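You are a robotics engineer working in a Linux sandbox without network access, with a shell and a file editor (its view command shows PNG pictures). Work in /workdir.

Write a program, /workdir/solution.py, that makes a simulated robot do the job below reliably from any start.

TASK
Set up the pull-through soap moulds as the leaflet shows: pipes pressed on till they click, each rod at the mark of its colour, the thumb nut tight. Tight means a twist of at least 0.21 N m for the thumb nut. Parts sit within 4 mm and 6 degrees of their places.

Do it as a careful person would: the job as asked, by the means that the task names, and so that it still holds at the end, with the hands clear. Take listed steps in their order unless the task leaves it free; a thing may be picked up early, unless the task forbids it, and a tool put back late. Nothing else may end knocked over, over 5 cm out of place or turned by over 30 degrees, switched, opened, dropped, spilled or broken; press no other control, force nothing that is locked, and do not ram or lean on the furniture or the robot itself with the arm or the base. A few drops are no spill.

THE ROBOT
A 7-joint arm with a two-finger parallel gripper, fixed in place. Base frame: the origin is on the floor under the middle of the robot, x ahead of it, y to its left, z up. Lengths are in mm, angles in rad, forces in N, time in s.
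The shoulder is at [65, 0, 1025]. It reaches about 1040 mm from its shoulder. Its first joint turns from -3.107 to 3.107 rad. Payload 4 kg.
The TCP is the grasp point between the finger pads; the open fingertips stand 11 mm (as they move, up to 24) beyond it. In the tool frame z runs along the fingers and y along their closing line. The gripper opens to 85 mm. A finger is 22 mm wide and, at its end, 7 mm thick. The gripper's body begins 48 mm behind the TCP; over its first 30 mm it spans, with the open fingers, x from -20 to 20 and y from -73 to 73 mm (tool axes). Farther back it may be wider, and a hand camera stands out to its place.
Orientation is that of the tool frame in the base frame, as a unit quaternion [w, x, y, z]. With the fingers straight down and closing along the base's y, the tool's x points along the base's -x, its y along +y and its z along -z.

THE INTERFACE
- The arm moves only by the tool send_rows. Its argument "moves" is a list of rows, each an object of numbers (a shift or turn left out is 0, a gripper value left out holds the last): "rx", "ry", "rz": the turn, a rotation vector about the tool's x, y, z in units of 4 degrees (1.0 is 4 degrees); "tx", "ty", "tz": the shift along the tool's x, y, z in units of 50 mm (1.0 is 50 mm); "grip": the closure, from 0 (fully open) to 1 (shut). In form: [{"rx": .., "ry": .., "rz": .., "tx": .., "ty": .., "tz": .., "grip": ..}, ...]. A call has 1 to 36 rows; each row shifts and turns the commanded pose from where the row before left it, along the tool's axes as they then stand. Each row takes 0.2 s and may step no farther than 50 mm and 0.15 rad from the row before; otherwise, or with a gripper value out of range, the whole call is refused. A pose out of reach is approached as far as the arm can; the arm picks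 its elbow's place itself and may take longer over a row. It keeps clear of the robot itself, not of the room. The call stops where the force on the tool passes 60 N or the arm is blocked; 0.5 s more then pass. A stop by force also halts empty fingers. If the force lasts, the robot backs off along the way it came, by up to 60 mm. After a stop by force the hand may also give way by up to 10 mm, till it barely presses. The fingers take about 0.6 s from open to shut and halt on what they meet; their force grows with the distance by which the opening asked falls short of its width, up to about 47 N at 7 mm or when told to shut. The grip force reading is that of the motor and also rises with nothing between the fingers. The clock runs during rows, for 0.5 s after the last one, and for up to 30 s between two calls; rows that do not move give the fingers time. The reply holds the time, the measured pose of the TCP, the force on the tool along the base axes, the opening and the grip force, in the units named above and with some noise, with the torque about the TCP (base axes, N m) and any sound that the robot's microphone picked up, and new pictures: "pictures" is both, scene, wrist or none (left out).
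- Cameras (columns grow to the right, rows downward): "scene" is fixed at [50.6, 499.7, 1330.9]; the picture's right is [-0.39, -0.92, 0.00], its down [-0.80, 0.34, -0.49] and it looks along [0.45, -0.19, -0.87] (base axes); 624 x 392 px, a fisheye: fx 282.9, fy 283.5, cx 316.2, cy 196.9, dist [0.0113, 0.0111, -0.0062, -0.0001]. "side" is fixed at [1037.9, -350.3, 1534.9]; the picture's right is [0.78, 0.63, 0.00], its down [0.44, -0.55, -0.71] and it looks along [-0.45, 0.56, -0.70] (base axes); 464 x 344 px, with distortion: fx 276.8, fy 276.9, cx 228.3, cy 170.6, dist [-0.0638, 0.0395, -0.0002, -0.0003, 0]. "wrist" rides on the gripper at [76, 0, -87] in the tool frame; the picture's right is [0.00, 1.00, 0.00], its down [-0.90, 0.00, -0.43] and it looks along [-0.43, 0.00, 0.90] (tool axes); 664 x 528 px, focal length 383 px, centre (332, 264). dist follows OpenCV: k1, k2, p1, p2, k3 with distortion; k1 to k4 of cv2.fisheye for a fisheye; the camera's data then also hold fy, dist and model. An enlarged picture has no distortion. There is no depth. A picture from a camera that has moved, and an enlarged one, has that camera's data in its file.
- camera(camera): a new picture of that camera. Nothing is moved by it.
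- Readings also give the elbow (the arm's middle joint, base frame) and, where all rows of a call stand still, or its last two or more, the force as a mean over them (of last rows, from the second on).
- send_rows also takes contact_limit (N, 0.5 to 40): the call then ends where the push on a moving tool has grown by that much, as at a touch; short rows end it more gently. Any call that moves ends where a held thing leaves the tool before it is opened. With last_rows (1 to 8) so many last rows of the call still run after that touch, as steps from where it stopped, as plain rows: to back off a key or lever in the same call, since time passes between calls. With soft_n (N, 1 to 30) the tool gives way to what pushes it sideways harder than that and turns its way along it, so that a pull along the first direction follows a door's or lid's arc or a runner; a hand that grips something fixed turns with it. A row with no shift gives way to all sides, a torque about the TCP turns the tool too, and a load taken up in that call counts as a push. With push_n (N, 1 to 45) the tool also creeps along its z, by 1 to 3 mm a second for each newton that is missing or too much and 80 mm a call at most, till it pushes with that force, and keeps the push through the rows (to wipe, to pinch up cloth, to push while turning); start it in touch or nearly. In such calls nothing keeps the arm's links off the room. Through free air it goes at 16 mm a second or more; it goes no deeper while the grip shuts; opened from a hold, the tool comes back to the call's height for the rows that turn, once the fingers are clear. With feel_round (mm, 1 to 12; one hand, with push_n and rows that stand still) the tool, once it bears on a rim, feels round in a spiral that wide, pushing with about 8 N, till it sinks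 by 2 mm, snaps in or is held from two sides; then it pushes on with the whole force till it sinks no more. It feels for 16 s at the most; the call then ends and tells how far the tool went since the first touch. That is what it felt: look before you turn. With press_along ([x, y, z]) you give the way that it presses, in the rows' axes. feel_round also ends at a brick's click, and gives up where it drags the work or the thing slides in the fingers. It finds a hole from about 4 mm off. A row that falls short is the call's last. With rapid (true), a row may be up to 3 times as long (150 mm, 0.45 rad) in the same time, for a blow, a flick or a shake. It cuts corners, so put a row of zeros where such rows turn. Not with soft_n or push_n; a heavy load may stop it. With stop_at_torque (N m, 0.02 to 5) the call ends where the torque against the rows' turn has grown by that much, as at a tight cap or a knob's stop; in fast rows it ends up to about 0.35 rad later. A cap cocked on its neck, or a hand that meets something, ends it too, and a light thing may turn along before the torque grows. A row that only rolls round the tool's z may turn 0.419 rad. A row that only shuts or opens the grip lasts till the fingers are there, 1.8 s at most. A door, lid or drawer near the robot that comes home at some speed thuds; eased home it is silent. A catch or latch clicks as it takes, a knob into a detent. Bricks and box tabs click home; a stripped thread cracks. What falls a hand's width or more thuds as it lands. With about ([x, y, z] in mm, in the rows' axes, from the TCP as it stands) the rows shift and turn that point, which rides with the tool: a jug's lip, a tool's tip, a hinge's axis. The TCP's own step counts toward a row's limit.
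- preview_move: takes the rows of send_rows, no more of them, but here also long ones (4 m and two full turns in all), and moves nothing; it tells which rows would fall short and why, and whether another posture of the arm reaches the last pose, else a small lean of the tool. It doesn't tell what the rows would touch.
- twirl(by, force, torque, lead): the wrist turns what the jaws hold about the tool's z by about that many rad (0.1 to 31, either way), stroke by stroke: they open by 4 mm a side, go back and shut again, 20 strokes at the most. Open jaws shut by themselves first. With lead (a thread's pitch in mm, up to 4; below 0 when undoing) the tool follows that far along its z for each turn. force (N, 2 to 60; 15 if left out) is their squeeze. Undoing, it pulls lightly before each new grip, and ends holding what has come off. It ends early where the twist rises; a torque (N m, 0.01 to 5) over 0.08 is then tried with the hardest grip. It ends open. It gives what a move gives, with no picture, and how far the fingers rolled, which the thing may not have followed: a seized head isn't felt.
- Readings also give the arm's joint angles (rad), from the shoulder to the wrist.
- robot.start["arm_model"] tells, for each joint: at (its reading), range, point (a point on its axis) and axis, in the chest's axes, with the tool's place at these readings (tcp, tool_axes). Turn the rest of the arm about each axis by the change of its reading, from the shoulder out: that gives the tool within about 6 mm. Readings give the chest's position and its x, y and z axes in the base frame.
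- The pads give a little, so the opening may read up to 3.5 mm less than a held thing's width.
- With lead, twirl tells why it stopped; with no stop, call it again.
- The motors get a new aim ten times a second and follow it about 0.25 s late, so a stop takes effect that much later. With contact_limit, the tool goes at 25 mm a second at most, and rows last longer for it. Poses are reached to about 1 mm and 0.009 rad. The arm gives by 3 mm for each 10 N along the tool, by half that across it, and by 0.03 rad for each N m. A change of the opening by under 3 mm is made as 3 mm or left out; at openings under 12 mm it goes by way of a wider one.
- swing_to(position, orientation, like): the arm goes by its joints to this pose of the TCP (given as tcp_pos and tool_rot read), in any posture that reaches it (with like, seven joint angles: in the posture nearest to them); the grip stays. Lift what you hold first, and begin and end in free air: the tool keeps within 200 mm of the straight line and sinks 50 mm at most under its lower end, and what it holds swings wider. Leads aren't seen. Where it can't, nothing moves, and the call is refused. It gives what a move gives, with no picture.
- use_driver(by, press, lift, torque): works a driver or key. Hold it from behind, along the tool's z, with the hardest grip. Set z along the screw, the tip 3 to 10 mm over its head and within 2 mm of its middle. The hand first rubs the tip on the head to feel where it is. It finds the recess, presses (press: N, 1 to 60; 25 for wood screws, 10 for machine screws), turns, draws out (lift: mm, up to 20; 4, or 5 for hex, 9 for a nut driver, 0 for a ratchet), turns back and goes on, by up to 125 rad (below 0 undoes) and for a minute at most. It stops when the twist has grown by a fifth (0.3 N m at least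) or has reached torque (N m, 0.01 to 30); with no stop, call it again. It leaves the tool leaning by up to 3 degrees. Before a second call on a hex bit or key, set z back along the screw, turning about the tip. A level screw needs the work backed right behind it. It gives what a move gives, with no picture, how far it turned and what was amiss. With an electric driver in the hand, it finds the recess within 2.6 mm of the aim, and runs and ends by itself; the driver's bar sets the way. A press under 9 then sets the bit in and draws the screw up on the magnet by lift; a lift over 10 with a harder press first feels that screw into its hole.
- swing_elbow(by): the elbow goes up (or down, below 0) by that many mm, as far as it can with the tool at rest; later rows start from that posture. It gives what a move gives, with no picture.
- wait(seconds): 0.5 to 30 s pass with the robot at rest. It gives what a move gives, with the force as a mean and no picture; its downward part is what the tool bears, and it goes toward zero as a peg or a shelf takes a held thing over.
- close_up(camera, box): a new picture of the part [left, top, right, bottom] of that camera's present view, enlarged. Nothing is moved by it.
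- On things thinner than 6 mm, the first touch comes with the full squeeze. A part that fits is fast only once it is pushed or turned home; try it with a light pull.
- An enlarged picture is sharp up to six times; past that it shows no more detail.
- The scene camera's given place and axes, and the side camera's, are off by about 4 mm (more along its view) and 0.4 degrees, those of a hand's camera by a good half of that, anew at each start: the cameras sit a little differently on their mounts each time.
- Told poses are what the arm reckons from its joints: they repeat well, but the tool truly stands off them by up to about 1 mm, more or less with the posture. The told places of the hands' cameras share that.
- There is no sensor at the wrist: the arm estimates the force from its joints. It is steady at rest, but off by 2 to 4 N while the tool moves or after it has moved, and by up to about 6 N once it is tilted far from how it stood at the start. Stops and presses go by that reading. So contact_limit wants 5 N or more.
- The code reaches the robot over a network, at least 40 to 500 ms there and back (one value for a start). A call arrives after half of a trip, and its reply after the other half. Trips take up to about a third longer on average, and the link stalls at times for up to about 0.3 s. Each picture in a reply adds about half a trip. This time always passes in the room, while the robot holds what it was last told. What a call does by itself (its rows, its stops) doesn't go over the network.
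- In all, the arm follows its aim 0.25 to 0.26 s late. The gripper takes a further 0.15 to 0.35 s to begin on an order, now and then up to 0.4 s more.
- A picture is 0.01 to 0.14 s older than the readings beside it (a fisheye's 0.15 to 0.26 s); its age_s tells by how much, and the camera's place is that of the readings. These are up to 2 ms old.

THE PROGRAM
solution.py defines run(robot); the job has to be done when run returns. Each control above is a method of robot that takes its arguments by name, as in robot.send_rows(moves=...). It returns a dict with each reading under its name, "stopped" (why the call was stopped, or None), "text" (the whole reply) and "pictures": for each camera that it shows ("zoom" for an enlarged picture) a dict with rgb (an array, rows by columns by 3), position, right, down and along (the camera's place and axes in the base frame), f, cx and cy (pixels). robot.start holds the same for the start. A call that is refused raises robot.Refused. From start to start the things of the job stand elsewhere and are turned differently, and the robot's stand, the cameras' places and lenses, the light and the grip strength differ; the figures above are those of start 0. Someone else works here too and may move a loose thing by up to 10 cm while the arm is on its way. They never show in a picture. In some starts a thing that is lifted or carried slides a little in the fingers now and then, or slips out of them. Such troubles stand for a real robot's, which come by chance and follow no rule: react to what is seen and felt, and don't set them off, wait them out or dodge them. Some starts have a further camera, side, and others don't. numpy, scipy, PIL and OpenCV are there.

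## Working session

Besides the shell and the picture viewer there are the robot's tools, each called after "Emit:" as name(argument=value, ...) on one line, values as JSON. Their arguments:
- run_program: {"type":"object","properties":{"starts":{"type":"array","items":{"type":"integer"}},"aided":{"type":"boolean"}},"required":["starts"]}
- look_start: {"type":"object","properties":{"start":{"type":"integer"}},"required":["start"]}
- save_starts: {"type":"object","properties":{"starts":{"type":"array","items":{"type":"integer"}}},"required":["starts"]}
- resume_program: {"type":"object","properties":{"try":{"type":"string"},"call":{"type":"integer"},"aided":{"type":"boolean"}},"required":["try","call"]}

Start 0 reads:
t: 0.0
tcp_pos: [67.5, 369.6, 1091.8]
tool_rot: [0.0, 0.0, 1.0, 0.0]
wrist_force: [0.0, 0.0, 0.0]
wrist_torque: [0.0, 0.0, 0.0]
grip_width: 85.1
grasp_force: 0.0
joint angles: [1.545, 0.138, -0.002, 1.56, 0.0, 1.442, 1.595]
elbow: [67.2, 58.1, 1441.9]
chest position: [0.0, 0.1, 1024.8]
chest axes: [[1.0, -0.0002, 0.0], [0.0002, 1.0, 0.0], [0.0, 0.0, 1.0]]
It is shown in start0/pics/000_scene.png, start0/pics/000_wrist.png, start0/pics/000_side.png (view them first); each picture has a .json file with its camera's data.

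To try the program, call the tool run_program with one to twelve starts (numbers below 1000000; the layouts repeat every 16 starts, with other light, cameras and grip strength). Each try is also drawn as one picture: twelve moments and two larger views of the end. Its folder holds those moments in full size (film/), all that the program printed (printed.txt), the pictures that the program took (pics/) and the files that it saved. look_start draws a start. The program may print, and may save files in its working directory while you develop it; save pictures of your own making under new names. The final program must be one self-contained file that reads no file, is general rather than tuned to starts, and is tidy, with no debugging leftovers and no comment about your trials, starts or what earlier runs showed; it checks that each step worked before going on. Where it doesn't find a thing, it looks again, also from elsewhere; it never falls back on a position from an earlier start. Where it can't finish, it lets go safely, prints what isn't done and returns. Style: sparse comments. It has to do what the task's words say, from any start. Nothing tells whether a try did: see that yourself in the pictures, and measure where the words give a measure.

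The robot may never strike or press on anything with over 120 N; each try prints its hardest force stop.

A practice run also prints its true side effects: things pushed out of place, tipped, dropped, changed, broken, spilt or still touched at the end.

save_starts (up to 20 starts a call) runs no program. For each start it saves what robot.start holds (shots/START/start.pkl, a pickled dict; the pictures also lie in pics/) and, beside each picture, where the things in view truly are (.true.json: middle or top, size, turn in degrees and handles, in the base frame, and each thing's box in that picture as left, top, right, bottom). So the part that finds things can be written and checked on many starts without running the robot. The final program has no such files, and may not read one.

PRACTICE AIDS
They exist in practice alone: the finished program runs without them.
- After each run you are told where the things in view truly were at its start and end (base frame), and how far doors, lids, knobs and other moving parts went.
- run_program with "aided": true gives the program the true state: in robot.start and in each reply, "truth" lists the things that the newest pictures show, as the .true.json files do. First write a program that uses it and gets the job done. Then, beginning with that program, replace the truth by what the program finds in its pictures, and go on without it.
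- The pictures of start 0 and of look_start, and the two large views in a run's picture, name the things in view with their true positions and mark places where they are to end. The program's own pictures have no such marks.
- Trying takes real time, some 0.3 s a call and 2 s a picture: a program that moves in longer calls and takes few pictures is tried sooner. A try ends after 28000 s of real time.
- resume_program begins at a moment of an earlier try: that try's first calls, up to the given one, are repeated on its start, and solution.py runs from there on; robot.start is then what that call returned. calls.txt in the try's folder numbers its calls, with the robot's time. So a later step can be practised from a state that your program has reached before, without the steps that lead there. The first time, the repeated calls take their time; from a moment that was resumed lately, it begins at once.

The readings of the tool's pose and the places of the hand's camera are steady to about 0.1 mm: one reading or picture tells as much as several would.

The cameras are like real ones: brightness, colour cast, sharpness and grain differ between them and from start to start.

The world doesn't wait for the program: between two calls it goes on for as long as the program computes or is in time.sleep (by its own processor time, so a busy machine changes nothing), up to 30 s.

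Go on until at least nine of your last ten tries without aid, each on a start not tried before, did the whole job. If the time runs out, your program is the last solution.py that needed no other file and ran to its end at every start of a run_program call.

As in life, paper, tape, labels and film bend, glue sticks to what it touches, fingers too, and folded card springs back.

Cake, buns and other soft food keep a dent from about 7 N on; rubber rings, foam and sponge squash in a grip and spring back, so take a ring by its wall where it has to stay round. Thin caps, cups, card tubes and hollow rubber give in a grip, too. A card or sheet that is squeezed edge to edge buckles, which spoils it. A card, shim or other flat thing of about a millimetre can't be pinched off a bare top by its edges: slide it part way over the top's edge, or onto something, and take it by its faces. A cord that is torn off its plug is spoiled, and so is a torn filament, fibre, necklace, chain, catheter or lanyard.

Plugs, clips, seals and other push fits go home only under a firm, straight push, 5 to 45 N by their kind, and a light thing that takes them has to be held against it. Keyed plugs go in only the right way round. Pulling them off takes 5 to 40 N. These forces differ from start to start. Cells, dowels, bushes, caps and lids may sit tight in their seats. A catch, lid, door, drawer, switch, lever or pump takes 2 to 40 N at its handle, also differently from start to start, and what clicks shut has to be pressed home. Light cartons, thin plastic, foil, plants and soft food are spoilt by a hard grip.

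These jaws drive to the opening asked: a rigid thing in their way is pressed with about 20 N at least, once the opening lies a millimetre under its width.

```bash
cd /workdir; ls -laR . | head -50; cat start0/pics/*.json; nproc; free -g
```

```text
.:
total 16
drwxr-xr-x  4 agent agent 4096 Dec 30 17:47 .
drwxr-xr-x 22 root  root  4096 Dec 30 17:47 ..
drwxr-xr-x  2 agent agent 4096 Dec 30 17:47 pics
drwxr-xr-x  3 agent agent 4096 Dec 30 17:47 start0

./pics:
total 8
drwxr-xr-x 2 agent agent 4096 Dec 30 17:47 .
drwxr-xr-x 4 agent agent 4096 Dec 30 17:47 ..

./start0:
total 12
drwxr-xr-x 3 agent agent 4096 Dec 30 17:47 .
drwxr-xr-x 4 agent agent 4096 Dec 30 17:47 ..
drwxr-xr-x 2 agent agent 4096 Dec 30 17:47 pics

./start0/pics:
total 1076
drwxr-xr-x 2 agent agent   4096 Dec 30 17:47 .
drwxr-xr-x 3 agent agent   4096 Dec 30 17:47 ..
-rw-r--r-- 1 agent agent    271 Jan  1  1970 000_scene.json
-rw-r--r-- 1 agent agent 374161 Jan  1  1970 000_scene.png
-rw-r--r-- 1 agent agent    277 Jan  1  1970 000_side.json
-rw-r--r-- 1 agent agent 269657 Jan  1  1970 000_side.png
-rw-r--r-- 1 agent agent    192 Jan  1  1970 000_wrist.json
-rw-r--r-- 1 agent agent 430968 Jan  1  1970 000_wrist.png
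{"position": [50.6, 499.7, 1330.9], "right": [-0.3876, -0.9218, 0.0], "down": [-0.803, 0.3376, -0.4911], "along": [0.4527, -0.1904, -0.8711], "f": 282.9, "cx": 316.2, "cy": 196.9, "fy": 283.5, "dist": [0.0113, 0.0111, -0.0062, -0.0001], "model": "fisheye", "age_s": 0.24}{"position": [1037.9, -350.3, 1534.9], "right": [0.7802, 0.6255, 0.0], "down": [0.4383, -0.5467, -0.7135], "along": [-0.4463, 0.5567, -0.7007], "f": 276.8, "cx": 228.3, "cy": 170.6, "fy": 276.9, "dist": [-0.0638, 0.0395, -0.0002, -0.0003, 0], "model": "radial", "age_s": 0.043}{"position": [-7.7, 369.5, 1178.7], "right": [-0.002, 1.0, -0.0003], "down": [0.9038, 0.0019, 0.4281], "along": [0.4282, 0.0006, -0.9038], "f": 382.9, "cx": 332.0, "cy": 264.0, "age_s": 0.052}2
               total        used        free      shared  buff/cache   available
Mem:               3           0           3           0           0           3
Swap:              0           0           0
```

View /workdir/start0/pics/000_scene.png

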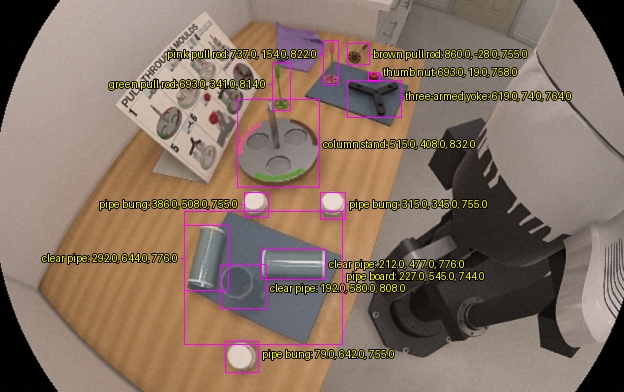

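View /workdir/start0/pics/000_wrist.png

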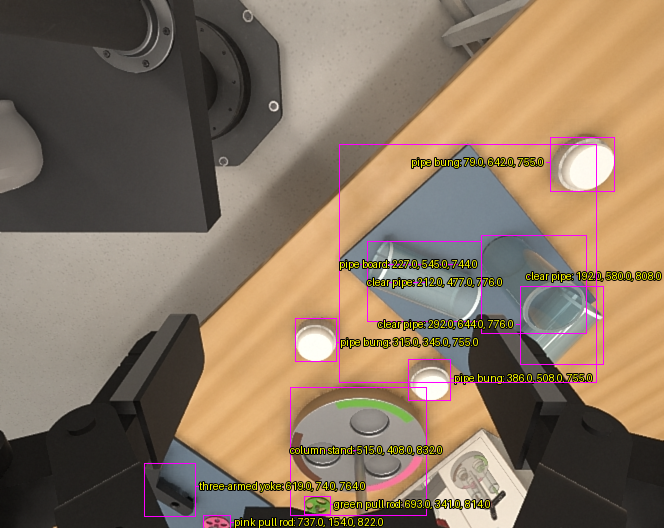

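View /workdir/start0/pics/000_side.png

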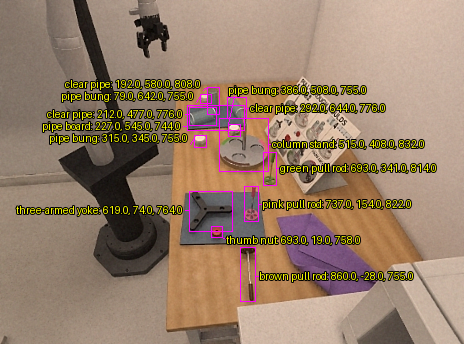

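Emit:
save_starts(starts=[0,1,2,3,4,5,6,7,8,9,10,11,12,13,14,15])

```text
shots/0: start.pkl, pics/000_scene.true.json, pics/000_wrist.true.json, pics/000_side.true.json
shots/1: start.pkl, pics/000_scene.true.json, pics/000_wrist.true.json, pics/000_side.true.json
shots/2: start.pkl, pics/000_scene.true.json, pics/000_wrist.true.json, pics/000_side.true.json
shots/3: start.pkl, pics/000_scene.true.json, pics/000_wrist.true.json, pics/000_side.true.json
shots/4: start.pkl, pics/000_scene.true.json, pics/000_wrist.true.json, pics/000_side.true.json
shots/5: start.pkl, pics/000_scene.true.json, pics/000_wrist.true.json, pics/000_side.true.json
shots/6: start.pkl, pics/000_scene.true.json, pics/000_wrist.true.json, pics/000_side.true.json
shots/7: start.pkl, pics/000_scene.true.json, pics/000_wrist.true.json, pics/000_side.true.json
shots/8: start.pkl, pics/000_scene.true.json, pics/000_wrist.true.json, pics/000_side.true.json
shots/9: start.pkl, pics/000_scene.true.json, pics/000_wrist.true.json, pics/000_side.true.json
shots/10: start.pkl, pics/000_scene.true.json, pics/000_wrist.true.json, pics/000_side.true.json
shots/11: start.pkl, pics/000_scene.true.json, pics/000_wrist.true.json, pics/000_side.true.json
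shots/12: start.pkl, pics/000_scene.true.json, pics/000_wrist.true.json, pics/000_side.true.json
shots/13: start.pkl, pics/000_scene.true.json, pics/000_wrist.true.json, pics/000_side.true.json
shots/14: start.pkl, pics/000_scene.true.json, pics/000_wrist.true.json, pics/000_side.true.json
shots/15: start.pkl, pics/000_scene.true.json, pics/000_wrist.true.json, pics/000_side.true.json
```

```bash
cd /workdir; ls -R shots | head -40; python3 -c "import sys,cv2,numpy,scipy;print(sys.version,cv2.__version__,numpy.__version__,scipy.__version__)"; pip list 2>/dev/null
```

```text
shots:
0
1
10
11
12
13
14
15
2
3
4
5
6
7
8
9

shots/0:
pics
start.pkl

shots/0/pics:
000_scene.json
000_scene.png
000_scene.true.json
000_side.json
000_side.png
000_side.true.json
000_wrist.json
000_wrist.png
000_wrist.true.json

shots/1:
pics
start.pkl

shots/1/pics:
000_scene.json
000_scene.png
3.13.15 (main, Aug  5 2026, 12:25:43) [GCC 15.3.0] 4.12.0 2.3.5 1.16.1
```

```bash
cd /workdir; cat shots/0/pics/000_scene.true.json; echo; python3 -c "
import pickle
d=pickle.load(open('shots/0/start.pkl','rb'))
for k,v in d.items():
    if k=='pictures':
        for c,p in v.items(): print(c,{a:(b.shape if hasattr(b,'shape') else b) for a,b in p.items()})
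    else: print(k,v)
"
mkdir -p v; python3 -c "
import cv2,numpy as np
for cam in ['scene','wrist']:
  for b in range(4):
    ims=[cv2.imread(f'shots/{i}/pics/000_{cam}.png') for i in range(b*4,b*4+4)]
    print([i.shape for i in ims])
    h=max(i.shape[0] for i in ims);w=max(i.shape[1] for i in ims)
    ims=[cv2.copyMakeBorder(i,0,h-i.shape[0],0,w-i.shape[1],0) for i in ims]
    cv2.imwrite(f'v/{cam}{b}.png',np.vstack([np.hstack(ims[:2]),np.hstack(ims[2:])]))
"
```

```text
{"time_s": 0.0, "things": [{"name": "column stand", "centre": [515.0, 408.0, 832.0], "size": [212.0, 212.0, 183.0], "yaw": -45.0, "tilt": 0, "foot_top_z": [740.0, 923.0], "box": [237, 99, 319, 187]}, {"name": "pipe bung", "centre": [315.0, 345.0, 755.0], "size": [56.0, 56.0, 30.0], "yaw": -38.0, "tilt": 0, "foot_top_z": [740.0, 770.0], "box": [320, 192, 345, 219]}, {"name": "pipe bung", "centre": [386.0, 508.0, 755.0], "size": [56.0, 56.0, 30.0], "yaw": 9.0, "tilt": 0, "foot_top_z": [740.0, 770.0], "box": [244, 192, 268, 217]}, {"name": "pipe bung", "centre": [79.0, 642.0, 755.0], "size": [56.0, 56.0, 30.0], "yaw": 13.0, "tilt": 0, "foot_top_z": [740.0, 770.0], "box": [225, 341, 258, 372]}, {"name": "pink pull rod", "centre": [737.0, 154.0, 822.0], "size": [48.0, 48.0, 149.0], "yaw": -50.0, "tilt": 0, "foot_top_z": [748.0, 897.0], "box": [323, 40, 338, 84]}, {"name": "green pull rod", "centre": [693.0, 341.0, 814.0], "size": [48.0, 48.0, 149.0], "yaw": 148.0, "tilt": 0, "foot_top_z": [740.0, 889.0], "box": [272, 63, 290, 110]}, {"name": "brown pull rod", "centre": [860.0, -28.0, 755.0], "size": [48.0, 48.0, 149.0], "yaw": -138.0, "tilt": 97, "foot_top_z": [718.0, 791.0], "box": [347, 43, 369, 64]}, {"name": "three-armed yoke", "centre": [619.0, 74.0, 764.0], "size": [165.0, 145.0, 12.0], "yaw": -50.0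, "tilt": 0, "foot_top_z": [758.0, 770.0], "box": [347, 80, 401, 117]}, {"name": "clear pipe", "centre": [212.0, 477.0, 776.0], "size": [56.0, 56.0, 120.0], "yaw": 83.0, "tilt": 90, "foot_top_z": [748.0, 804.0], "box": [261, 249, 325, 279]}, {"name": "clear pipe", "centre": [192.0, 580.0, 808.0], "size": [56.0, 56.0, 120.0], "yaw": -45.0, "tilt": 0, "foot_top_z": [748.0, 868.0], "box": [220, 264, 266, 308]}, {"name": "clear pipe", "centre": [292.0, 644.0, 776.0], "size": [56.0, 56.0, 120.0], "yaw": -169.0, "tilt": 90, "foot_top_z": [748.0, 804.0], "box": [184, 225, 228, 290]}, {"name": "thumb nut", "centre": [693.0, 19.0, 758.0], "size": [33.0, 33.0, 20.0], "yaw": -50.0, "tilt": 0, "foot_top_z": [748.0, 768.0], "box": [368, 72, 379, 81]}, {"name": "pipe board", "centre": [227.0, 545.0, 744.0], "size": [200.0, 280.0, 8.0], "yaw": -45.0, "tilt": 0, "foot_top_z": [740.0, 748.0], "box": [184, 211, 342, 344]}]}
stopped None
text t: 0.0
tcp_pos: [67.5, 369.6, 1091.8]
tool_rot: [0.0, 0.0, 1.0, 0.0]
wrist_force: [0.0, 0.0, 0.0]
wrist_torque: [0.0, 0.0, 0.0]
grip_width: 85.1
grasp_force: 0.0
joint angles: [1.545, 0.138, -0.002, 1.56, 0.0, 1.442, 1.595]
elbow: [67.2, 58.1, 1441.9]
chest position: [0.0, 0.1, 1024.8]
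chest axes: [[1.0, -0.0002, 0.0], [0.0002, 1.0, 0.0], [0.0, 0.0, 1.0]]
t 0.0
tcp_pos [67.5, 369.6, 1091.8]
tool_rot [0.0, 0.0, 1.0, 0.0]
wrist_force [0.0, 0.0, 0.0]
wrist_torque [0.0, 0.0, 0.0]
grip_width 85.1
grasp_force 0.0
joint angles [1.545, 0.138, -0.002, 1.56, 0.0, 1.442, 1.595]
elbow [67.2, 58.1, 1441.9]
chest position [0.0, 0.1, 1024.8]
chest axes [[1.0, -0.0002, 0.0], [0.0002, 1.0, 0.0], [0.0, 0.0, 1.0]]
scene {'position': (3,), 'right': (3,), 'down': (3,), 'along': (3,), 'f': 282.9, 'cx': 316.2, 'cy': 196.9, 'fy': 283.5, 'dist': (4,), 'model': 'fisheye', 'age_s': 0.24, 'rgb': (392, 624, 3)}
wrist {'position': (3,), 'right': (3,), 'down': (3,), 'along': (3,), 'f': 382.9, 'cx': 332.0, 'cy': 264.0, 'age_s': 0.052, 'rgb': (528, 664, 3)}
side {'position': (3,), 'right': (3,), 'down': (3,), 'along': (3,), 'f': 276.8, 'cx': 228.3, 'cy': 170.6, 'fy': 276.9, 'dist': (5,), 'model': 'radial', 'age_s': 0.043, 'rgb': (344, 464, 3)}
arm_model {'at': [1.54462, 0.13823, -0.00209, 1.56085, -0.00035, 1.44251, 1.59575], 'range': [[-3.05433, 3.05433], [-2.19911, 2.19911], [-3.05433, 3.05433], [0.03491, 2.53073], [-3.05433, 3.05433], [-2.04204, 2.04204], [-3.05433, 3.05433]], 'point': [[60.0, 0.0, -128.4], [65.4, -0.1, 0.0], [72.5, 28.7, 208.4], [66.9, 57.8, 416.7], [65.5, 264.6, 390.1], [67.9, 369.7, 376.5], [67.6, 369.7, 209.1]], 'axis': [[0.0, 0.0, 1.0], [-0.9997, 0.0263, 0.0], [-0.0036, -0.1378, -0.9905], [-0.9997, 0.0242, 0.0003], [-0.0239, -0.9915, 0.128], [-0.9997, 0.0242, 0.0006], [0.0006, 0.0, 1.0]], 'slides': [False, False, False, False, False, False, False], 'tcp': [67.5, 369.7, 67.0], 'tool_axes': [[-1.0, -0.0008, 0.0006], [-0.0008, 1.0, 0.0], [-0.0006, 0.0, -1.0]]}
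[(392, 624, 3), (392, 624, 3), (392, 624, 3), (392, 624, 3)]
[(392, 624, 3), (392, 624, 3), (392, 624, 3), (392, 624, 3)]
[(392, 624, 3), (392, 624, 3), (392, 624, 3), (392, 624, 3)]
[(392, 624, 3), (392, 624, 3), (392, 624, 3), (392, 624, 3)]
[(528, 664, 3), (528, 664, 3), (528, 664, 3), (528, 664, 3)]
[(528, 664, 3), (528, 664, 3), (528, 664, 3), (528, 664, 3)]
[(528, 664, 3), (528, 664, 3), (528, 664, 3), (528, 664, 3)]
[(528, 664, 3), (528, 664, 3), (528, 664, 3), (528, 664, 3)]
```

View /workdir/v/scene0.png

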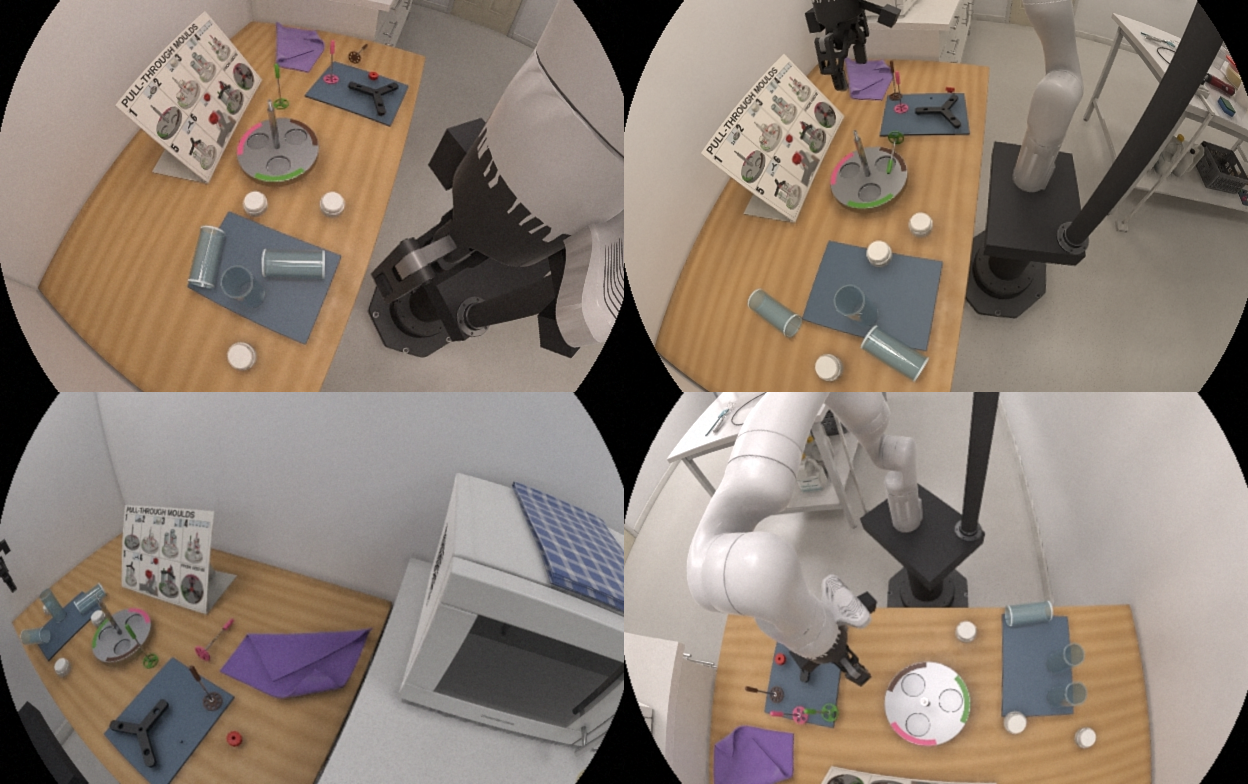

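View /workdir/v/scene1.png

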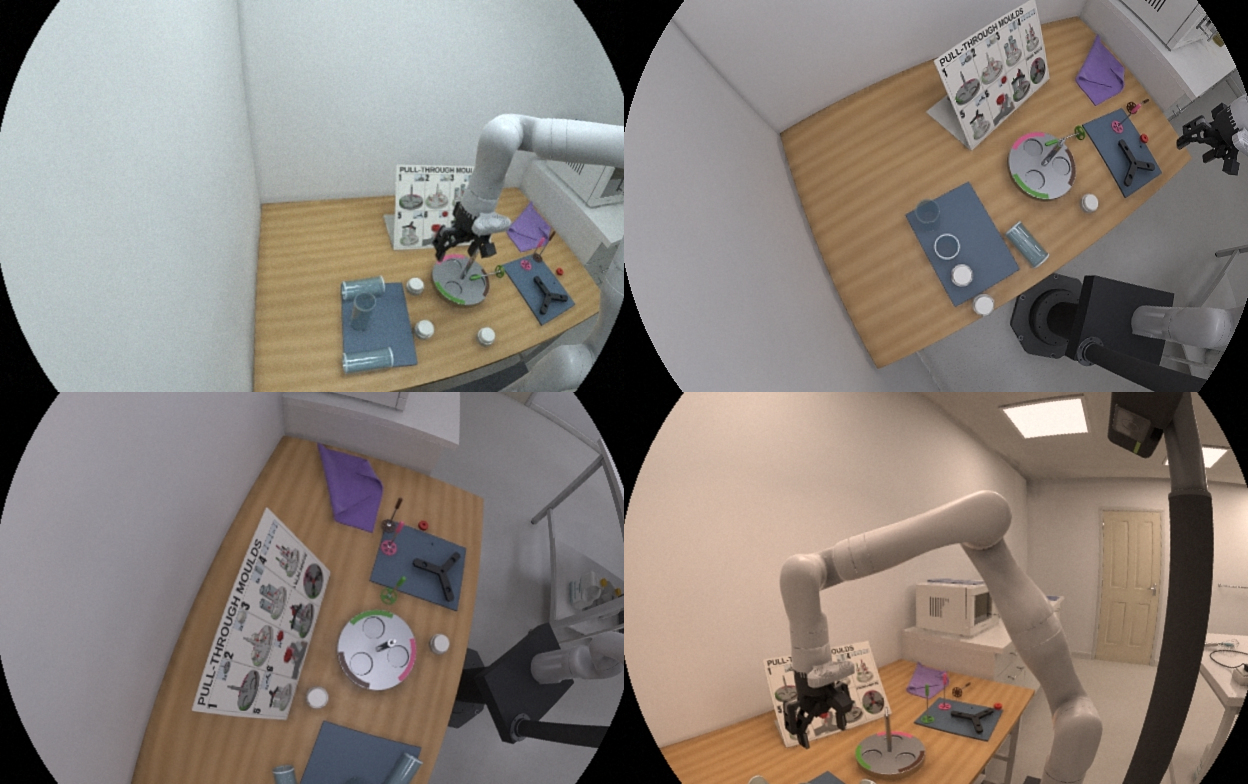

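View /workdir/v/scene2.png

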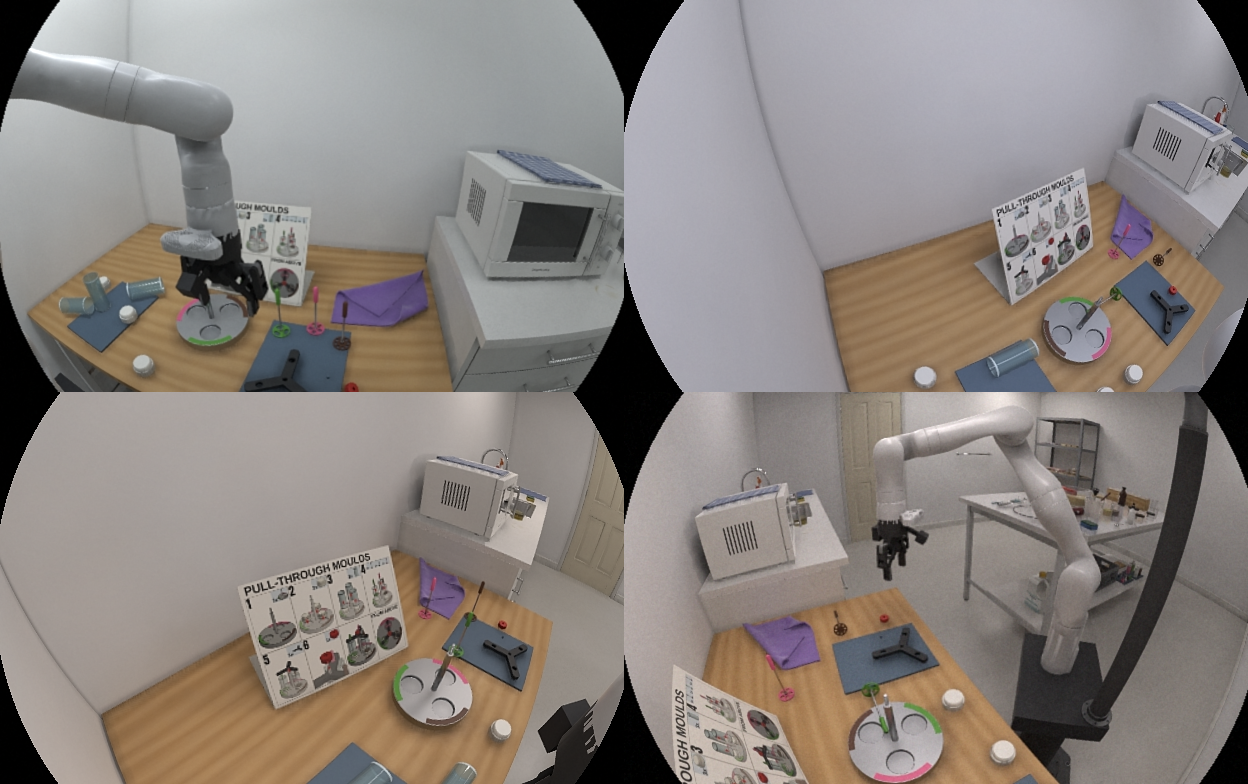

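View /workdir/v/scene3.png

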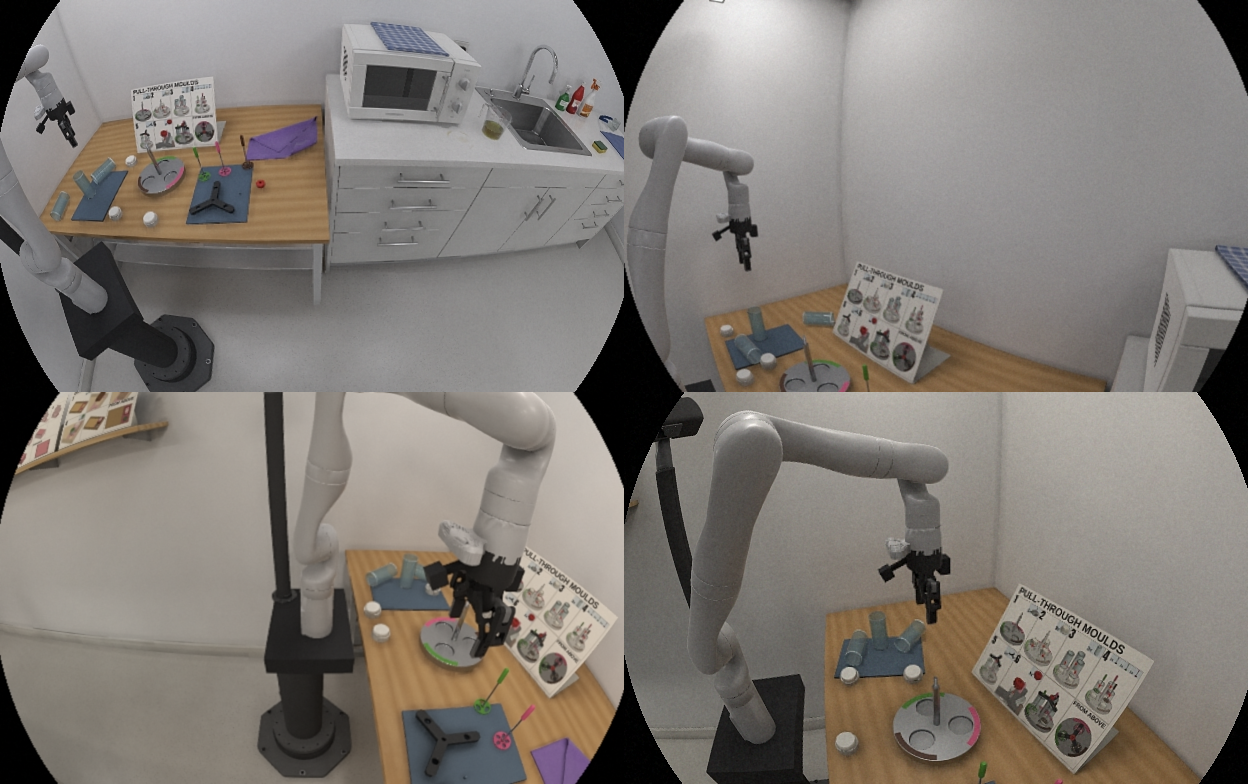

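```bash
cd /workdir; cat > truth_util.py <<'E'
import json,glob,pickle,numpy as np
def things(s):
    out={}
    for f in sorted(glob.glob(f'shots/{s}/pics/*.true.json')):
        for t in json.load(open(f))['things']:
            out[(t['name'],tuple(t['centre']))]=t
    return sorted(out.values(),key=lambda t:t['name'])
E
python3 -c "
from truth_util import *
for s in range(16):
    d=pickle.load(open(f'shots/{s}/start.pkl','rb'))
    print('---',s,d['tcp_pos'],d['tool_rot'],d['chest position'],list(d['pictures']), d['pictures']['scene']['position'])
    print('  '+'; '.join('%s %s y%d t%d'%(t['name'].replace(' pull rod','').replace('clear ','').replace('pipe bung','bung').replace('three-armed ',''),','.join(str(int(c)) for c in t['centre']),t['yaw'],t['tilt']) for t in things(s)))
import collections
S=collections.defaultdict(set)
for s in range(16):
  for t in things(s): S[t['name']].add(tuple(t['size']))
print(dict(S))
"
```

```text
--- 0 [67.5, 369.6, 1091.8] [0.0, 0.0, 1.0, 0.0] [0.0, 0.1, 1024.8] ['scene', 'wrist', 'side'] [  50.6  499.7 1330.9]
  brown 860,-28,755 y-138 t97; pipe 212,477,776 y83 t90; pipe 192,580,808 y-45 t0; pipe 292,644,776 y-169 t90; column stand 515,408,832 y-45 t0; green 693,341,814 y148 t0; pink 737,154,822 y-50 t0; pipe board 227,545,744 y-45 t0; bung 315,345,755 y-38 t0; bung 386,508,755 y9 t0; bung 79,642,755 y13 t0; yoke 619,74,764 y-50 t0; thumb nut 693,19,758 y-50 t0
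--- 1 [447.6, 106.0, 1097.2] [0.0, 0.0, 1.0, 0.0] [0.1, 0.1, 1025.0] ['scene', 'wrist', 'side'] [ 220.2  499.  1330.6]
  brown 520,-296,822 y-89 t0; pipe 313,494,772 y159 t94; pipe 396,425,808 y-90 t0; pipe 597,483,768 y-154 t90; column stand 490,79,832 y-98 t0; green 443,0,770 y-31 t85; pink 481,-228,822 y36 t0; pipe board 396,375,744 y-90 t0; bung 442,557,755 y-86 t0; bung 322,195,755 y173 t0; bung 398,288,763 y79 t0; pull-through mould leaflet 759,41,873 y-87 t0; yoke 355,-218,764 y-79 t0; thumb nut 333,-362,753 y-80 t32
--- 2 [363.8, 313.3, 1018.9] [0.0, 0.0, 1.0, 0.001] [0.1, -0.1, 1024.5] ['scene', 'wrist', 'side'] [ 400.8 -649.6 1330.1]
  brown 539,-319,822 y-92 t0; pipe 319,409,776 y-40 t90; pipe 446,425,808 y-90 t0; pipe 572,331,776 y132 t90; column stand 546,70,832 y-90 t0; green 539,-82,814 y-83 t0; pink 700,-212,755 y-47 t97; pipe board 446,375,744 y-90 t0; bung 542,228,755 y28 t0; bung 432,547,755 y-146 t0; bung 337,175,755 y57 t0; yoke 401,-225,764 y-92 t0; thumb nut 490,-415,750 y175 t0
--- 3 [450.8, 303.5, 992.0] [0.0, 0.002, 1.0, 0.0] [-0.0, -0.0, 1024.8] ['scene', 'wrist', 'side'] [ 399.6  499.6 1490.9]
  brown 711,159,822 y-74 t0; pipe 50,486,776 y50 t90; pipe 97,635,808 y-49 t0; pipe 166,696,808 y-49 t0; column stand 407,455,832 y-68 t0; green 613,301,822 y-124 t0; pink 687,251,822 y175 t0; bung 201,394,755 y-126 t0; bung 292,650,760 y20 t12; bung 198,835,755 y-103 t0; pull rod board 602,162,749 y-49 t0; pull-through mould leaflet 646,629,873 y-49 t0; yoke 561,146,764 y-49 t0; thumb nut 636,92,758 y-49 t0
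--- 4 [415.8, 124.9, 1006.1] [0.0, 0.0, 1.0, 0.0] [0.0, -0.0, 1024.8] ['scene', 'wrist', 'side'] [  51.   499.9 1491.2]
  brown 515,-441,822 y-123 t0; pipe 282,345,776 y88 t90; pipe 410,338,808 y-97 t0; pipe 511,312,776 y103 t90; column stand 496,-33,832 y-86 t0; green 485,-128,769 y5 t86; pink 496,-354,822 y-85 t0; pipe board 404,288,744 y-97 t0; bung 277,-27,755 y24 t0; bung 350,159,755 y-123 t0; bung 504,138,755 y66 t0; pull-through mould leaflet 754,-57,873 y-94 t0; yoke 355,-351,764 y-85 t0; thumb nut 421,-508,750 y116 t0
--- 5 [426.2, 172.2, 1086.6] [0.001, 0.001, 1.0, 0.0] [0.1, 0.1, 1024.9] ['scene', 'wrist', 'side'] [  50.3  650.1 1490.8]
  brown 834,74,755 y-134 t97; pipe 193,450,768 y-27 t90; pipe 121,651,808 y-45 t0; pipe 186,716,808 y-45 t0; column stand 435,446,832 y-47 t0; green 540,395,770 y44 t85; pink 678,187,822 y116 t0; bung 364,278,755 y76 t0; bung 72,595,763 y-45 t0; bung 13,519,755 y-70 t0; pull rod board 602,150,749 y-49 t0; yoke 561,135,764 y-49 t0; thumb nut 669,72,758 y153 t0
--- 6 [-56.6, 456.8, 1007.1] [0.0, 0.0, 1.0, 0.001] [-0.2, -0.1, 1024.7] ['scene', 'wrist', 'side'] [ 400.4  649.9 1490.7]
  brown 703,253,822 y-124 t0; pipe 60,569,776 y99 t90; pipe 86,687,808 y-45 t0; pipe 163,842,768 y-125 t90; column stand 393,472,832 y133 t0; green 510,367,814 y135 t0; pink 638,293,822 y-180 t0; pipe board 121,651,744 y-45 t0; bung -50,751,755 y54 t0; bung 322,305,755 y-40 t0; bung 353,668,755 y142 t0; yoke 513,202,764 y-45 t0; thumb nut 658,145,750 y-154 t0
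--- 7 [481.2, 252.6, 995.7] [0.0, -0.001, 1.0, 0.001] [0.0, 0.0, 1024.9] ['scene', 'wrist', 'side'] [  50.7  499.  1331.8]
  brown 587,-539,755 y-137 t97; pipe 452,214,776 y-156 t90; pipe 496,325,808 y-90 t0; pipe 627,371,776 y-105 t90; column stand 548,0,832 y-149 t0; green 575,-235,822 y-82 t0; pink 574,-352,822 y27 t0; pipe board 496,275,744 y-90 t0; bung 350,122,755 y-21 t0; bung 568,471,755 y-108 t0; bung 430,472,755 y-33 t0; yoke 443,-314,764 y-82 t0; thumb nut 383,-444,758 y-3 t0
--- 8 [362.0, -283.7, 1008.6] [0.0, 0.0, 1.0, 0.0] [-0.0, -0.0, 1024.9] ['scene', 'wrist', 'side'] [  51.1 -499.8 1331.5]
  brown 538,-471,822 y-79 t0; pipe 374,357,774 y28 t96; pipe 437,287,808 y-94 t0; pipe 559,172,776 y37 t90; column stand 530,-106,832 y-7 t0; green 549,-305,822 y-91 t0; pink 579,-394,822 y-114 t0; bung 441,157,763 y36 t0; bung 529,385,755 y-50 t0; bung 310,-11,755 y-146 t0; pull rod board 448,-378,749 y-91 t0; yoke 407,-363,764 y-91 t0; thumb nut 398,-508,753 y-173 t40
--- 9 [307.6, 342.1, 1039.3] [-0.001, -0.002, 1.0, 0.0] [0.1, 0.1, 1024.8] ['scene', 'wrist', 'side'] [ 400.9  499.6 1468.2]
  brown 543,-538,755 y143 t97; pipe 277,357,768 y80 t90; pipe 408,326,776 y-154 t90; pipe 545,234,776 y178 t90; column stand 525,17,832 y111 t0; green 545,-106,770 y-7 t85; pink 677,-331,814 y-80 t0; pipe board 446,275,744 y-90 t0; bung 320,78,755 y142 t0; bung 314,-37,755 y147 t0; bung 598,450,755 y29 t0; yoke 396,-310,764 y-90 t0; thumb nut 417,-400,758 y-90 t0
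--- 10 [74.7, 453.5, 1060.4] [0.0, 0.001, 1.0, 0.001] [-0.0, -0.0, 1024.8] ['scene', 'wrist', 'side'] [  51.   650.  1331.3]
  brown 742,118,822 y-130 t0; pipe 180,389,773 y16 t95; pipe 121,580,808 y-45 t0; pipe 202,570,775 y-140 t90; column stand 445,359,832 y-140 t0; green 585,239,822 y170 t0; pink 769,285,814 y34 t0; pipe board 156,545,744 y-45 t0; bung 306,210,755 y38 t0; bung -29,587,755 y150 t0; bung 15,666,755 y-30 t0; yoke 552,83,764 y-43 t0; thumb nut 690,5,750 y65 t0
--- 11 [542.6, 26.6, 992.5] [0.0, 0.0, 1.0, 0.0] [0.2, 0.1, 1024.7] ['scene', 'wrist', 'side'] [ 220.3  648.9 1331.3]
  brown 797,17,755 y-143 t97; pipe 100,459,776 y-57 t90; pipe 111,571,808 y-47 t0; pipe 131,684,773 y39 t95; column stand 410,371,832 y34 t0; green 480,313,770 y-128 t85; pink 753,359,814 y4 t0; bung 321,215,755 y134 t0; bung 177,331,755 y-96 t0; bung 192,611,763 y115 t0; pull rod board 570,111,749 y-46 t0; yoke 531,94,764 y-46 t0; thumb nut 642,-50,750 y158 t0
--- 12 [275.9, 368.4, 1075.8] [-0.001, 0.001, 1.0, 0.002] [-0.0, -0.1, 1024.7] ['scene', 'wrist', 'side'] [ 400.5 -649.4 1491. ]
  brown 796,93,822 y143 t0; pipe 28,556,768 y-36 t90; pipe 192,510,808 y-45 t0; pipe 291,573,776 y-68 t90; column stand 505,320,832 y-153 t0; green 639,172,822 y-174 t0; pink 712,132,822 y-42 t0; pipe board 227,474,744 y-45 t0; bung 374,139,755 y-94 t0; bung 263,286,755 y-155 t0; bung 430,543,755 y91 t0; yoke 607,38,764 y-42 t0; thumb nut 768,-26,750 y138 t0
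--- 13 [377.8, 283.9, 1070.9] [0.0, 0.0, 1.0, 0.001] [0.0, -0.0, 1025.0] ['scene', 'wrist', 'side'] [ 221.  -649.2 1331.8]
  brown 443,-446,822 y-4 t0; pipe 326,280,776 y-169 t90; pipe 396,375,808 y-90 t0; pipe 650,355,768 y-150 t90; column stand 454,16,832 y-167 t0; green 531,-152,814 y-93 t0; pink 476,-329,822 y140 t0; pipe board 396,325,744 y-90 t0; bung 371,197,759 y92 t9; bung 279,486,755 y-108 t0; bung 273,156,755 y-69 t0; yoke 346,-306,764 y-101 t0; thumb nut 350,-398,758 y-101 t0
--- 14 [290.8, -355.9, 1051.7] [0.0, 0.0, 1.0, 0.0] [0.1, 0.1, 1024.8] ['scene', 'wrist', 'side'] [  50.  -648.9 1331.2]
  brown 466,-654,755 y-173 t97; pipe 311,258,775 y125 t90; pipe 403,228,808 y-93 t0; pipe 498,265,776 y-135 t90; column stand 470,-96,832 y10 t0; green 475,-328,822 y-173 t0; pink 491,-433,822 y-94 t0; bung 243,65,759 y98 t10; bung 251,-41,755 y-97 t0; bung 499,182,763 y173 t0; pull rod board 391,-426,749 y-94 t0; yoke 351,-408,764 y-94 t0; thumb nut 303,-526,758 y145 t0
--- 15 [542.4, 34.3, 1013.6] [0.0, 0.0, 1.0, 0.0] [-0.2, -0.1, 1024.9] ['scene', 'wrist', 'side'] [ 400.4 -498.9 1331.4]
  brown 560,-472,822 y137 t0; pipe 364,263,776 y3 t90; pipe 447,287,808 y-102 t0; pipe 551,275,776 y-33 t90; column stand 523,-93,832 y-114 t0; green 540,-297,822 y-145 t0; pink 642,-381,814 y6 t0; pipe board 437,238,744 y-102 t0; bung 301,-86,755 y-111 t0; bung 515,104,760 y-45 t12; bung 330,147,761 y-18 t14; pull-through mould leaflet 817,-120,873 y-80 t0; yoke 406,-362,764 y-92 t0; thumb nut 360,-518,750 y88 t0
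{'brown pull rod': {(48.0, 48.0, 149.0)}, 'clear pipe': {(56.0, 56.0, 120.0)}, 'column stand': {(212.0, 212.0, 183.0)}, 'green pull rod': {(48.0, 48.0, 149.0)}, 'pink pull rod': {(48.0, 48.0, 149.0)}, 'pipe board': {(200.0, 280.0, 8.0)}, 'pipe bung': {(56.0, 56.0, 30.0)}, 'three-armed yoke': {(165.0, 145.0, 12.0)}, 'thumb nut': {(33.0, 33.0, 20.0)}, 'pull-through mould leaflet': {(420.0, 193.0, 265.0)}, 'pull rod board': {(220.0, 280.0, 18.0)}}
```

```bash
cd /workdir; cat > solution.py <<'E'
import numpy as np, cv2, pickle
from scipy.spatial.transform import Rotation as Rot
def q2R(q): return Rot.from_quat([q[1],q[2],q[3],q[0]]).as_matrix()
def R2q(R):
    x,y,z,w=Rot.from_matrix(R).as_quat(); return [w,x,y,z]
CAM=np.array([76,0,-87.]); ALONG=np.array([-0.428,0,0.904]); DOWN=np.array([-.904,0,-.428]); RIGHT=np.array([0,1.,0])
RC=np.c_[RIGHT,DOWN,ALONG]
def look(target,d,dist,down):
    d=np.array(d,float); d/=np.linalg.norm(d)
    dn=np.array(down,float); dn-=d*(dn@d); dn/=np.linalg.norm(dn)
    R=np.c_[np.cross(dn,d),dn,d]@RC.T
    R=Rot.from_matrix(R).as_matrix()
    return np.array(target)-d*dist-R@CAM,R
def run(robot):
    s=robot.start
    print(s['truth'] if 'truth' in s else None)
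    c=np.array([759,41,873.])
    p,R=look(c,[0.75,0.04,-0.6],420,[0,0,-1])
    print(p,R)
    r=robot.swing_to(position=list(p),orientation=R2q(R))
    print(r['text'])
    r=robot.camera(camera='wrist')
    print(r['text'])
    for x0,y0 in [(130,120),(330,120),(130,250),(330,250)]:
        r=robot.close_up(camera='wrist',box=[x0,y0,x0+210,y0+160])
        print({k:(v.shape if hasattr(v,'shape') and v.ndim>1 else v) for k,v in r['pictures']['zoom'].items()})
    print(r['text'])
E
```

```text
(no output)
```

Emit:
run_program(starts=[1], aided=true)

```text
start 1: the program crashed; ended at 0 s after 1 calls; force stops 0; side effects: none; picture: runs/002_start1/film.png
truly, at the start (base frame, mm): column stand middle [490.0, 79.0, 832.0], turned -98.0 degrees; pipe bung middle [442.0, 557.0, 755.0], turned -86.0 degrees; pipe bung middle [322.0, 195.0, 755.0], turned 173.0 degrees; pipe bung middle [398.0, 288.0, 763.0], turned 79.0 degrees; pink pull rod middle [481.0, -228.0, 822.0], turned 36.0 degrees; green pull rod middle [443.0, 0.0, 770.0], turned -31.0 degrees; brown pull rod middle [520.0, -296.0, 822.0], turned -89.0 degrees; three-armed yoke middle [355.0, -218.0, 764.0], turned -79.0 degrees; clear pipe middle [313.0, 494.0, 772.0], turned 159.0 degrees; clear pipe middle [396.0, 425.0, 808.0], turned -90.0 degrees; clear pipe middle [597.0, 483.0, 768.0], turned -154.0 degrees; thumb nut middle [333.0, -362.0, 753.0], turned -80.0 degrees; pull-through mould leaflet middle [759.0, 41.0, 873.0], turned -87.0 degrees; pipe board middle [396.0, 375.0, 744.0], turned -90.0 degrees
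truly, at the end (base frame, mm): column stand middle [490.0, 79.0, 832.0], turned -98.0 degrees; pipe bung middle [442.0, 557.0, 755.0], turned -86.0 degrees; pipe bung middle [322.0, 195.0, 755.0], turned 173.0 degrees; pipe bung middle [398.0, 288.0, 763.0], turned 79.0 degrees; pink pull rod middle [481.0, -228.0, 822.0], turned 36.0 degrees; green pull rod middle [443.0, 0.0, 770.0], turned -31.0 degrees; brown pull rod middle [520.0, -296.0, 822.0], turned -89.0 degrees; three-armed yoke middle [355.0, -218.0, 764.0], turned -79.0 degrees; clear pipe middle [313.0, 494.0, 772.0], turned 159.0 degrees; clear pipe middle [396.0, 425.0, 808.0], turned -90.0 degrees; clear pipe middle [597.0, 483.0, 768.0], turned -154.0 degrees; thumb nut middle [333.0, -362.0, 753.0], turned -80.0 degrees; pull-through mould leaflet middle [759.0, 41.0, 873.0], turned -87.0 degrees; pipe board middle [396.0, 375.0, 744.0], turned -90.0 degrees
pe bung', 'centre': [322.0, 195.0, 755.0], 'size': [56.0, 56.0, 30.0], 'yaw': 173.0, 'tilt': 0, 'foot_top_z': [740.0, 770.0]}, {'name': 'pipe bung', 'centre': [398.0, 288.0, 763.0], 'size': [56.0, 56.0, 30.0], 'yaw': 79.0, 'tilt': 0, 'foot_top_z': [748.0, 778.0]}, {'name': 'pink pull rod', 'centre': [481.0, -228.0, 822.0], 'size': [48.0, 48.0, 149.0], 'yaw': 36.0, 'tilt': 0, 'foot_top_z': [748.0, 897.0]}, {'name': 'green pull rod', 'centre': [443.0, 0.0, 770.0], 'size': [48.0, 48.0, 149.0], 'yaw': -31.0, 'tilt': 85, 'foot_top_z': [737.0, 803.0]}, {'name': 'brown pull rod', 'centre': [520.0, -296.0, 822.0], 'size': [48.0, 48.0, 149.0], 'yaw': -89.0, 'tilt': 0, 'foot_top_z': [748.0, 897.0]}, {'name': 'three-armed yoke', 'centre': [355.0, -218.0, 764.0], 'size': [165.0, 145.0, 12.0], 'yaw': -79.0, 'tilt': 0, 'foot_top_z': [758.0, 770.0]}, {'name':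 'clear pipe', 'centre': [313.0, 494.0, 772.0], 'size': [56.0, 56.0, 120.0], 'yaw': 159.0, 'tilt': 94, 'foot_top_z': [740.0, 804.0]}, {'name': 'clear pipe', 'centre': [396.0, 425.0, 808.0], 'size': [56.0, 56.0, 120.0], 'yaw': -90.0, 'tilt': 0, 'foot_top_z': [748.0, 868.0]}, {'name': 'clear pipe', 'centre': [597.0, 483.0, 768.0], 'size': [56.0, 56.0, 120.0], 'yaw': -154.0, 'tilt': 90, 'foot_top_z': [740.0, 796.0]}, {'name': 'thumb nut', 'centre': [333.0, -362.0, 753.0], 'size': [33.0, 33.0, 20.0], 'yaw': -80.0, 'tilt': 32, 'foot_top_z': [735.0, 772.0]}, {'name': 'pull-through mould leaflet', 'centre': [759.0, 41.0, 873.0], 'size': [420.0, 193.0, 265.0], 'yaw': -87.0, 'tilt': 0, 'foot_top_z': [740.0, 1005.0]}, {'name': 'pipe board', 'centre': [396.0, 375.0, 744.0], 'size': [200.0, 280.0, 8.0], 'yaw': -90.0, 'tilt': 0, 'foot_top_z': [740.0, 748.0]}]
[ 498.43140215   27.10300811 1041.1865375 ] [[ 2.29466181e-01  5.32576429e-02  9.71858475e-01]
 [ 1.22381963e-02 -9.98580805e-01  5.18324520e-02]
 [ 9.73239692e-01  1.31838984e-16 -2.29792301e-01]]
Traceback (most recent call last):
  File "solution.py", line 20, in run
    r=robot.swing_to(position=list(p),orientation=R2q(R))
Refused: it found no way there; nothing moved
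```

```bash
cd /workdir; sed -i 's/420,\[0,0,-1\]/400,[0,0,1]/; s/\[0.75,0.04,-0.6\]/[0.7,0.04,-0.7]/; /s\[.truth.\]/d' solution.py
```

```text
(no output)
```

Emit:
run_program(starts=[1], aided=true)

```text
start 1: the program ran to its end; ended at 4 s after 6 calls; force stops 0; side effects: none; picture: runs/003_start1/film.png
truly, at the start (base frame, mm): column stand middle [490.0, 79.0, 832.0], turned -98.0 degrees; pipe bung middle [442.0, 557.0, 755.0], turned -86.0 degrees; pipe bung middle [322.0, 195.0, 755.0], turned 173.0 degrees; pipe bung middle [398.0, 288.0, 763.0], turned 79.0 degrees; pink pull rod middle [481.0, -228.0, 822.0], turned 36.0 degrees; green pull rod middle [443.0, 0.0, 770.0], turned -31.0 degrees; brown pull rod middle [520.0, -296.0, 822.0], turned -89.0 degrees; three-armed yoke middle [355.0, -218.0, 764.0], turned -79.0 degrees; clear pipe middle [313.0, 494.0, 772.0], turned 159.0 degrees; clear pipe middle [396.0, 425.0, 808.0], turned -90.0 degrees; clear pipe middle [597.0, 483.0, 768.0], turned -154.0 degrees; thumb nut middle [333.0, -362.0, 753.0], turned -80.0 degrees; pull-through mould leaflet middle [759.0, 41.0, 873.0], turned -87.0 degrees; pipe board middle [396.0, 375.0, 744.0], turned -90.0 degrees
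truly, at the end (base frame, mm): column stand middle [490.0, 79.0, 832.0], turned -98.0 degrees; pipe bung middle [442.0, 557.0, 755.0], turned -86.0 degrees; pipe bung middle [322.0, 195.0, 755.0], turned 173.0 degrees; pipe bung middle [398.0, 288.0, 763.0], turned 79.0 degrees; pink pull rod middle [481.0, -228.0, 822.0], turned 36.0 degrees; green pull rod middle [443.0, 0.0, 770.0], turned -31.0 degrees; brown pull rod middle [520.0, -296.0, 822.0], turned -89.0 degrees; three-armed yoke middle [355.0, -218.0, 764.0], turned -79.0 degrees; clear pipe middle [313.0, 494.0, 772.0], turned 159.0 degrees; clear pipe middle [396.0, 425.0, 808.0], turned -90.0 degrees; clear pipe middle [597.0, 483.0, 768.0], turned -154.0 degrees; thumb nut middle [333.0, -362.0, 753.0], turned -80.0 degrees; pull-through mould leaflet middle [759.0, 41.0, 873.0], turned -87.0 degrees
[ 577.11384573   30.60650547 1099.34351102] [[-9.39870113e-01 -5.70497905e-02  3.36733563e-01]
 [-5.37068636e-02  9.98371334e-01  1.92419179e-02]
 [-3.37282884e-01 -1.31838984e-16 -9.41403344e-01]]
t: 2.4
tcp_pos: [577.2, 31.1, 1099.6]
tool_rot: [0.171, -0.029, 0.985, 0.005]
wrist_force: [-2.1, 0.8, -0.7]
wrist_torque: [-0.21, -0.45, 0.1]
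grip_width: 85.2
grasp_force: 0.1
joint angles: [-0.75, 0.682, -1.56, 1.431, 0.901, 1.401, 2.47]
elbow: [242.9, -185.9, 1355.0]
chest position: [0.1, 0.1, 1025.0]
chest axes: [[1.0, 0.0, 0.0], [0.0, 1.0, 0.0], [0.0, 0.0, 1.0]]
taken
{'position': array([ 476.3,   25.4, 1155.8]), 'right': array([-0.0596,  0.9982, -0.0012]), 'down': array([0.703 , 0.0429, 0.7098]), 'along': array([ 0.7086,  0.0415, -0.7044]), 'f': 1210.8, 'cx': 638.7, 'cy': 466.4, 'age_s': 0.025, 'rgb': (528, 664, 3)}
{'position': array([ 476.3,   25.4, 1155.8]), 'right': array([-0.0597,  0.9982, -0.0013]), 'down': array([0.703 , 0.043 , 0.7099]), 'along': array([ 0.7087,  0.0415, -0.7043]), 'f': 1210.8, 'cx': 6.3, 'cy': 466.4, 'age_s': 0.023, 'rgb': (528, 664, 3)}
{'position': array([ 476.3,   25.5, 1155.8]), 'right': array([-0.0597,  0.9982, -0.0014]), 'down': array([0.7029, 0.043 , 0.7099]), 'along': array([ 0.7087,  0.0414, -0.7043]), 'f': 1210.8, 'cx': 638.7, 'cy': 55.3, 'age_s': 0.044, 'rgb': (528, 664, 3)}
{'position': array([ 476.3,   25.5, 1155.9]), 'right': array([-0.0597,  0.9982, -0.0014]), 'down': array([0.7029, 0.043 , 0.7099]), 'along': array([ 0.7087,  0.0414, -0.7043]), 'f': 1210.8, 'cx': 6.3, 'cy': 55.3, 'age_s': 0.042, 'rgb': (528, 664, 3)}
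3.16 times; it has an f, cx and cy of its own
```

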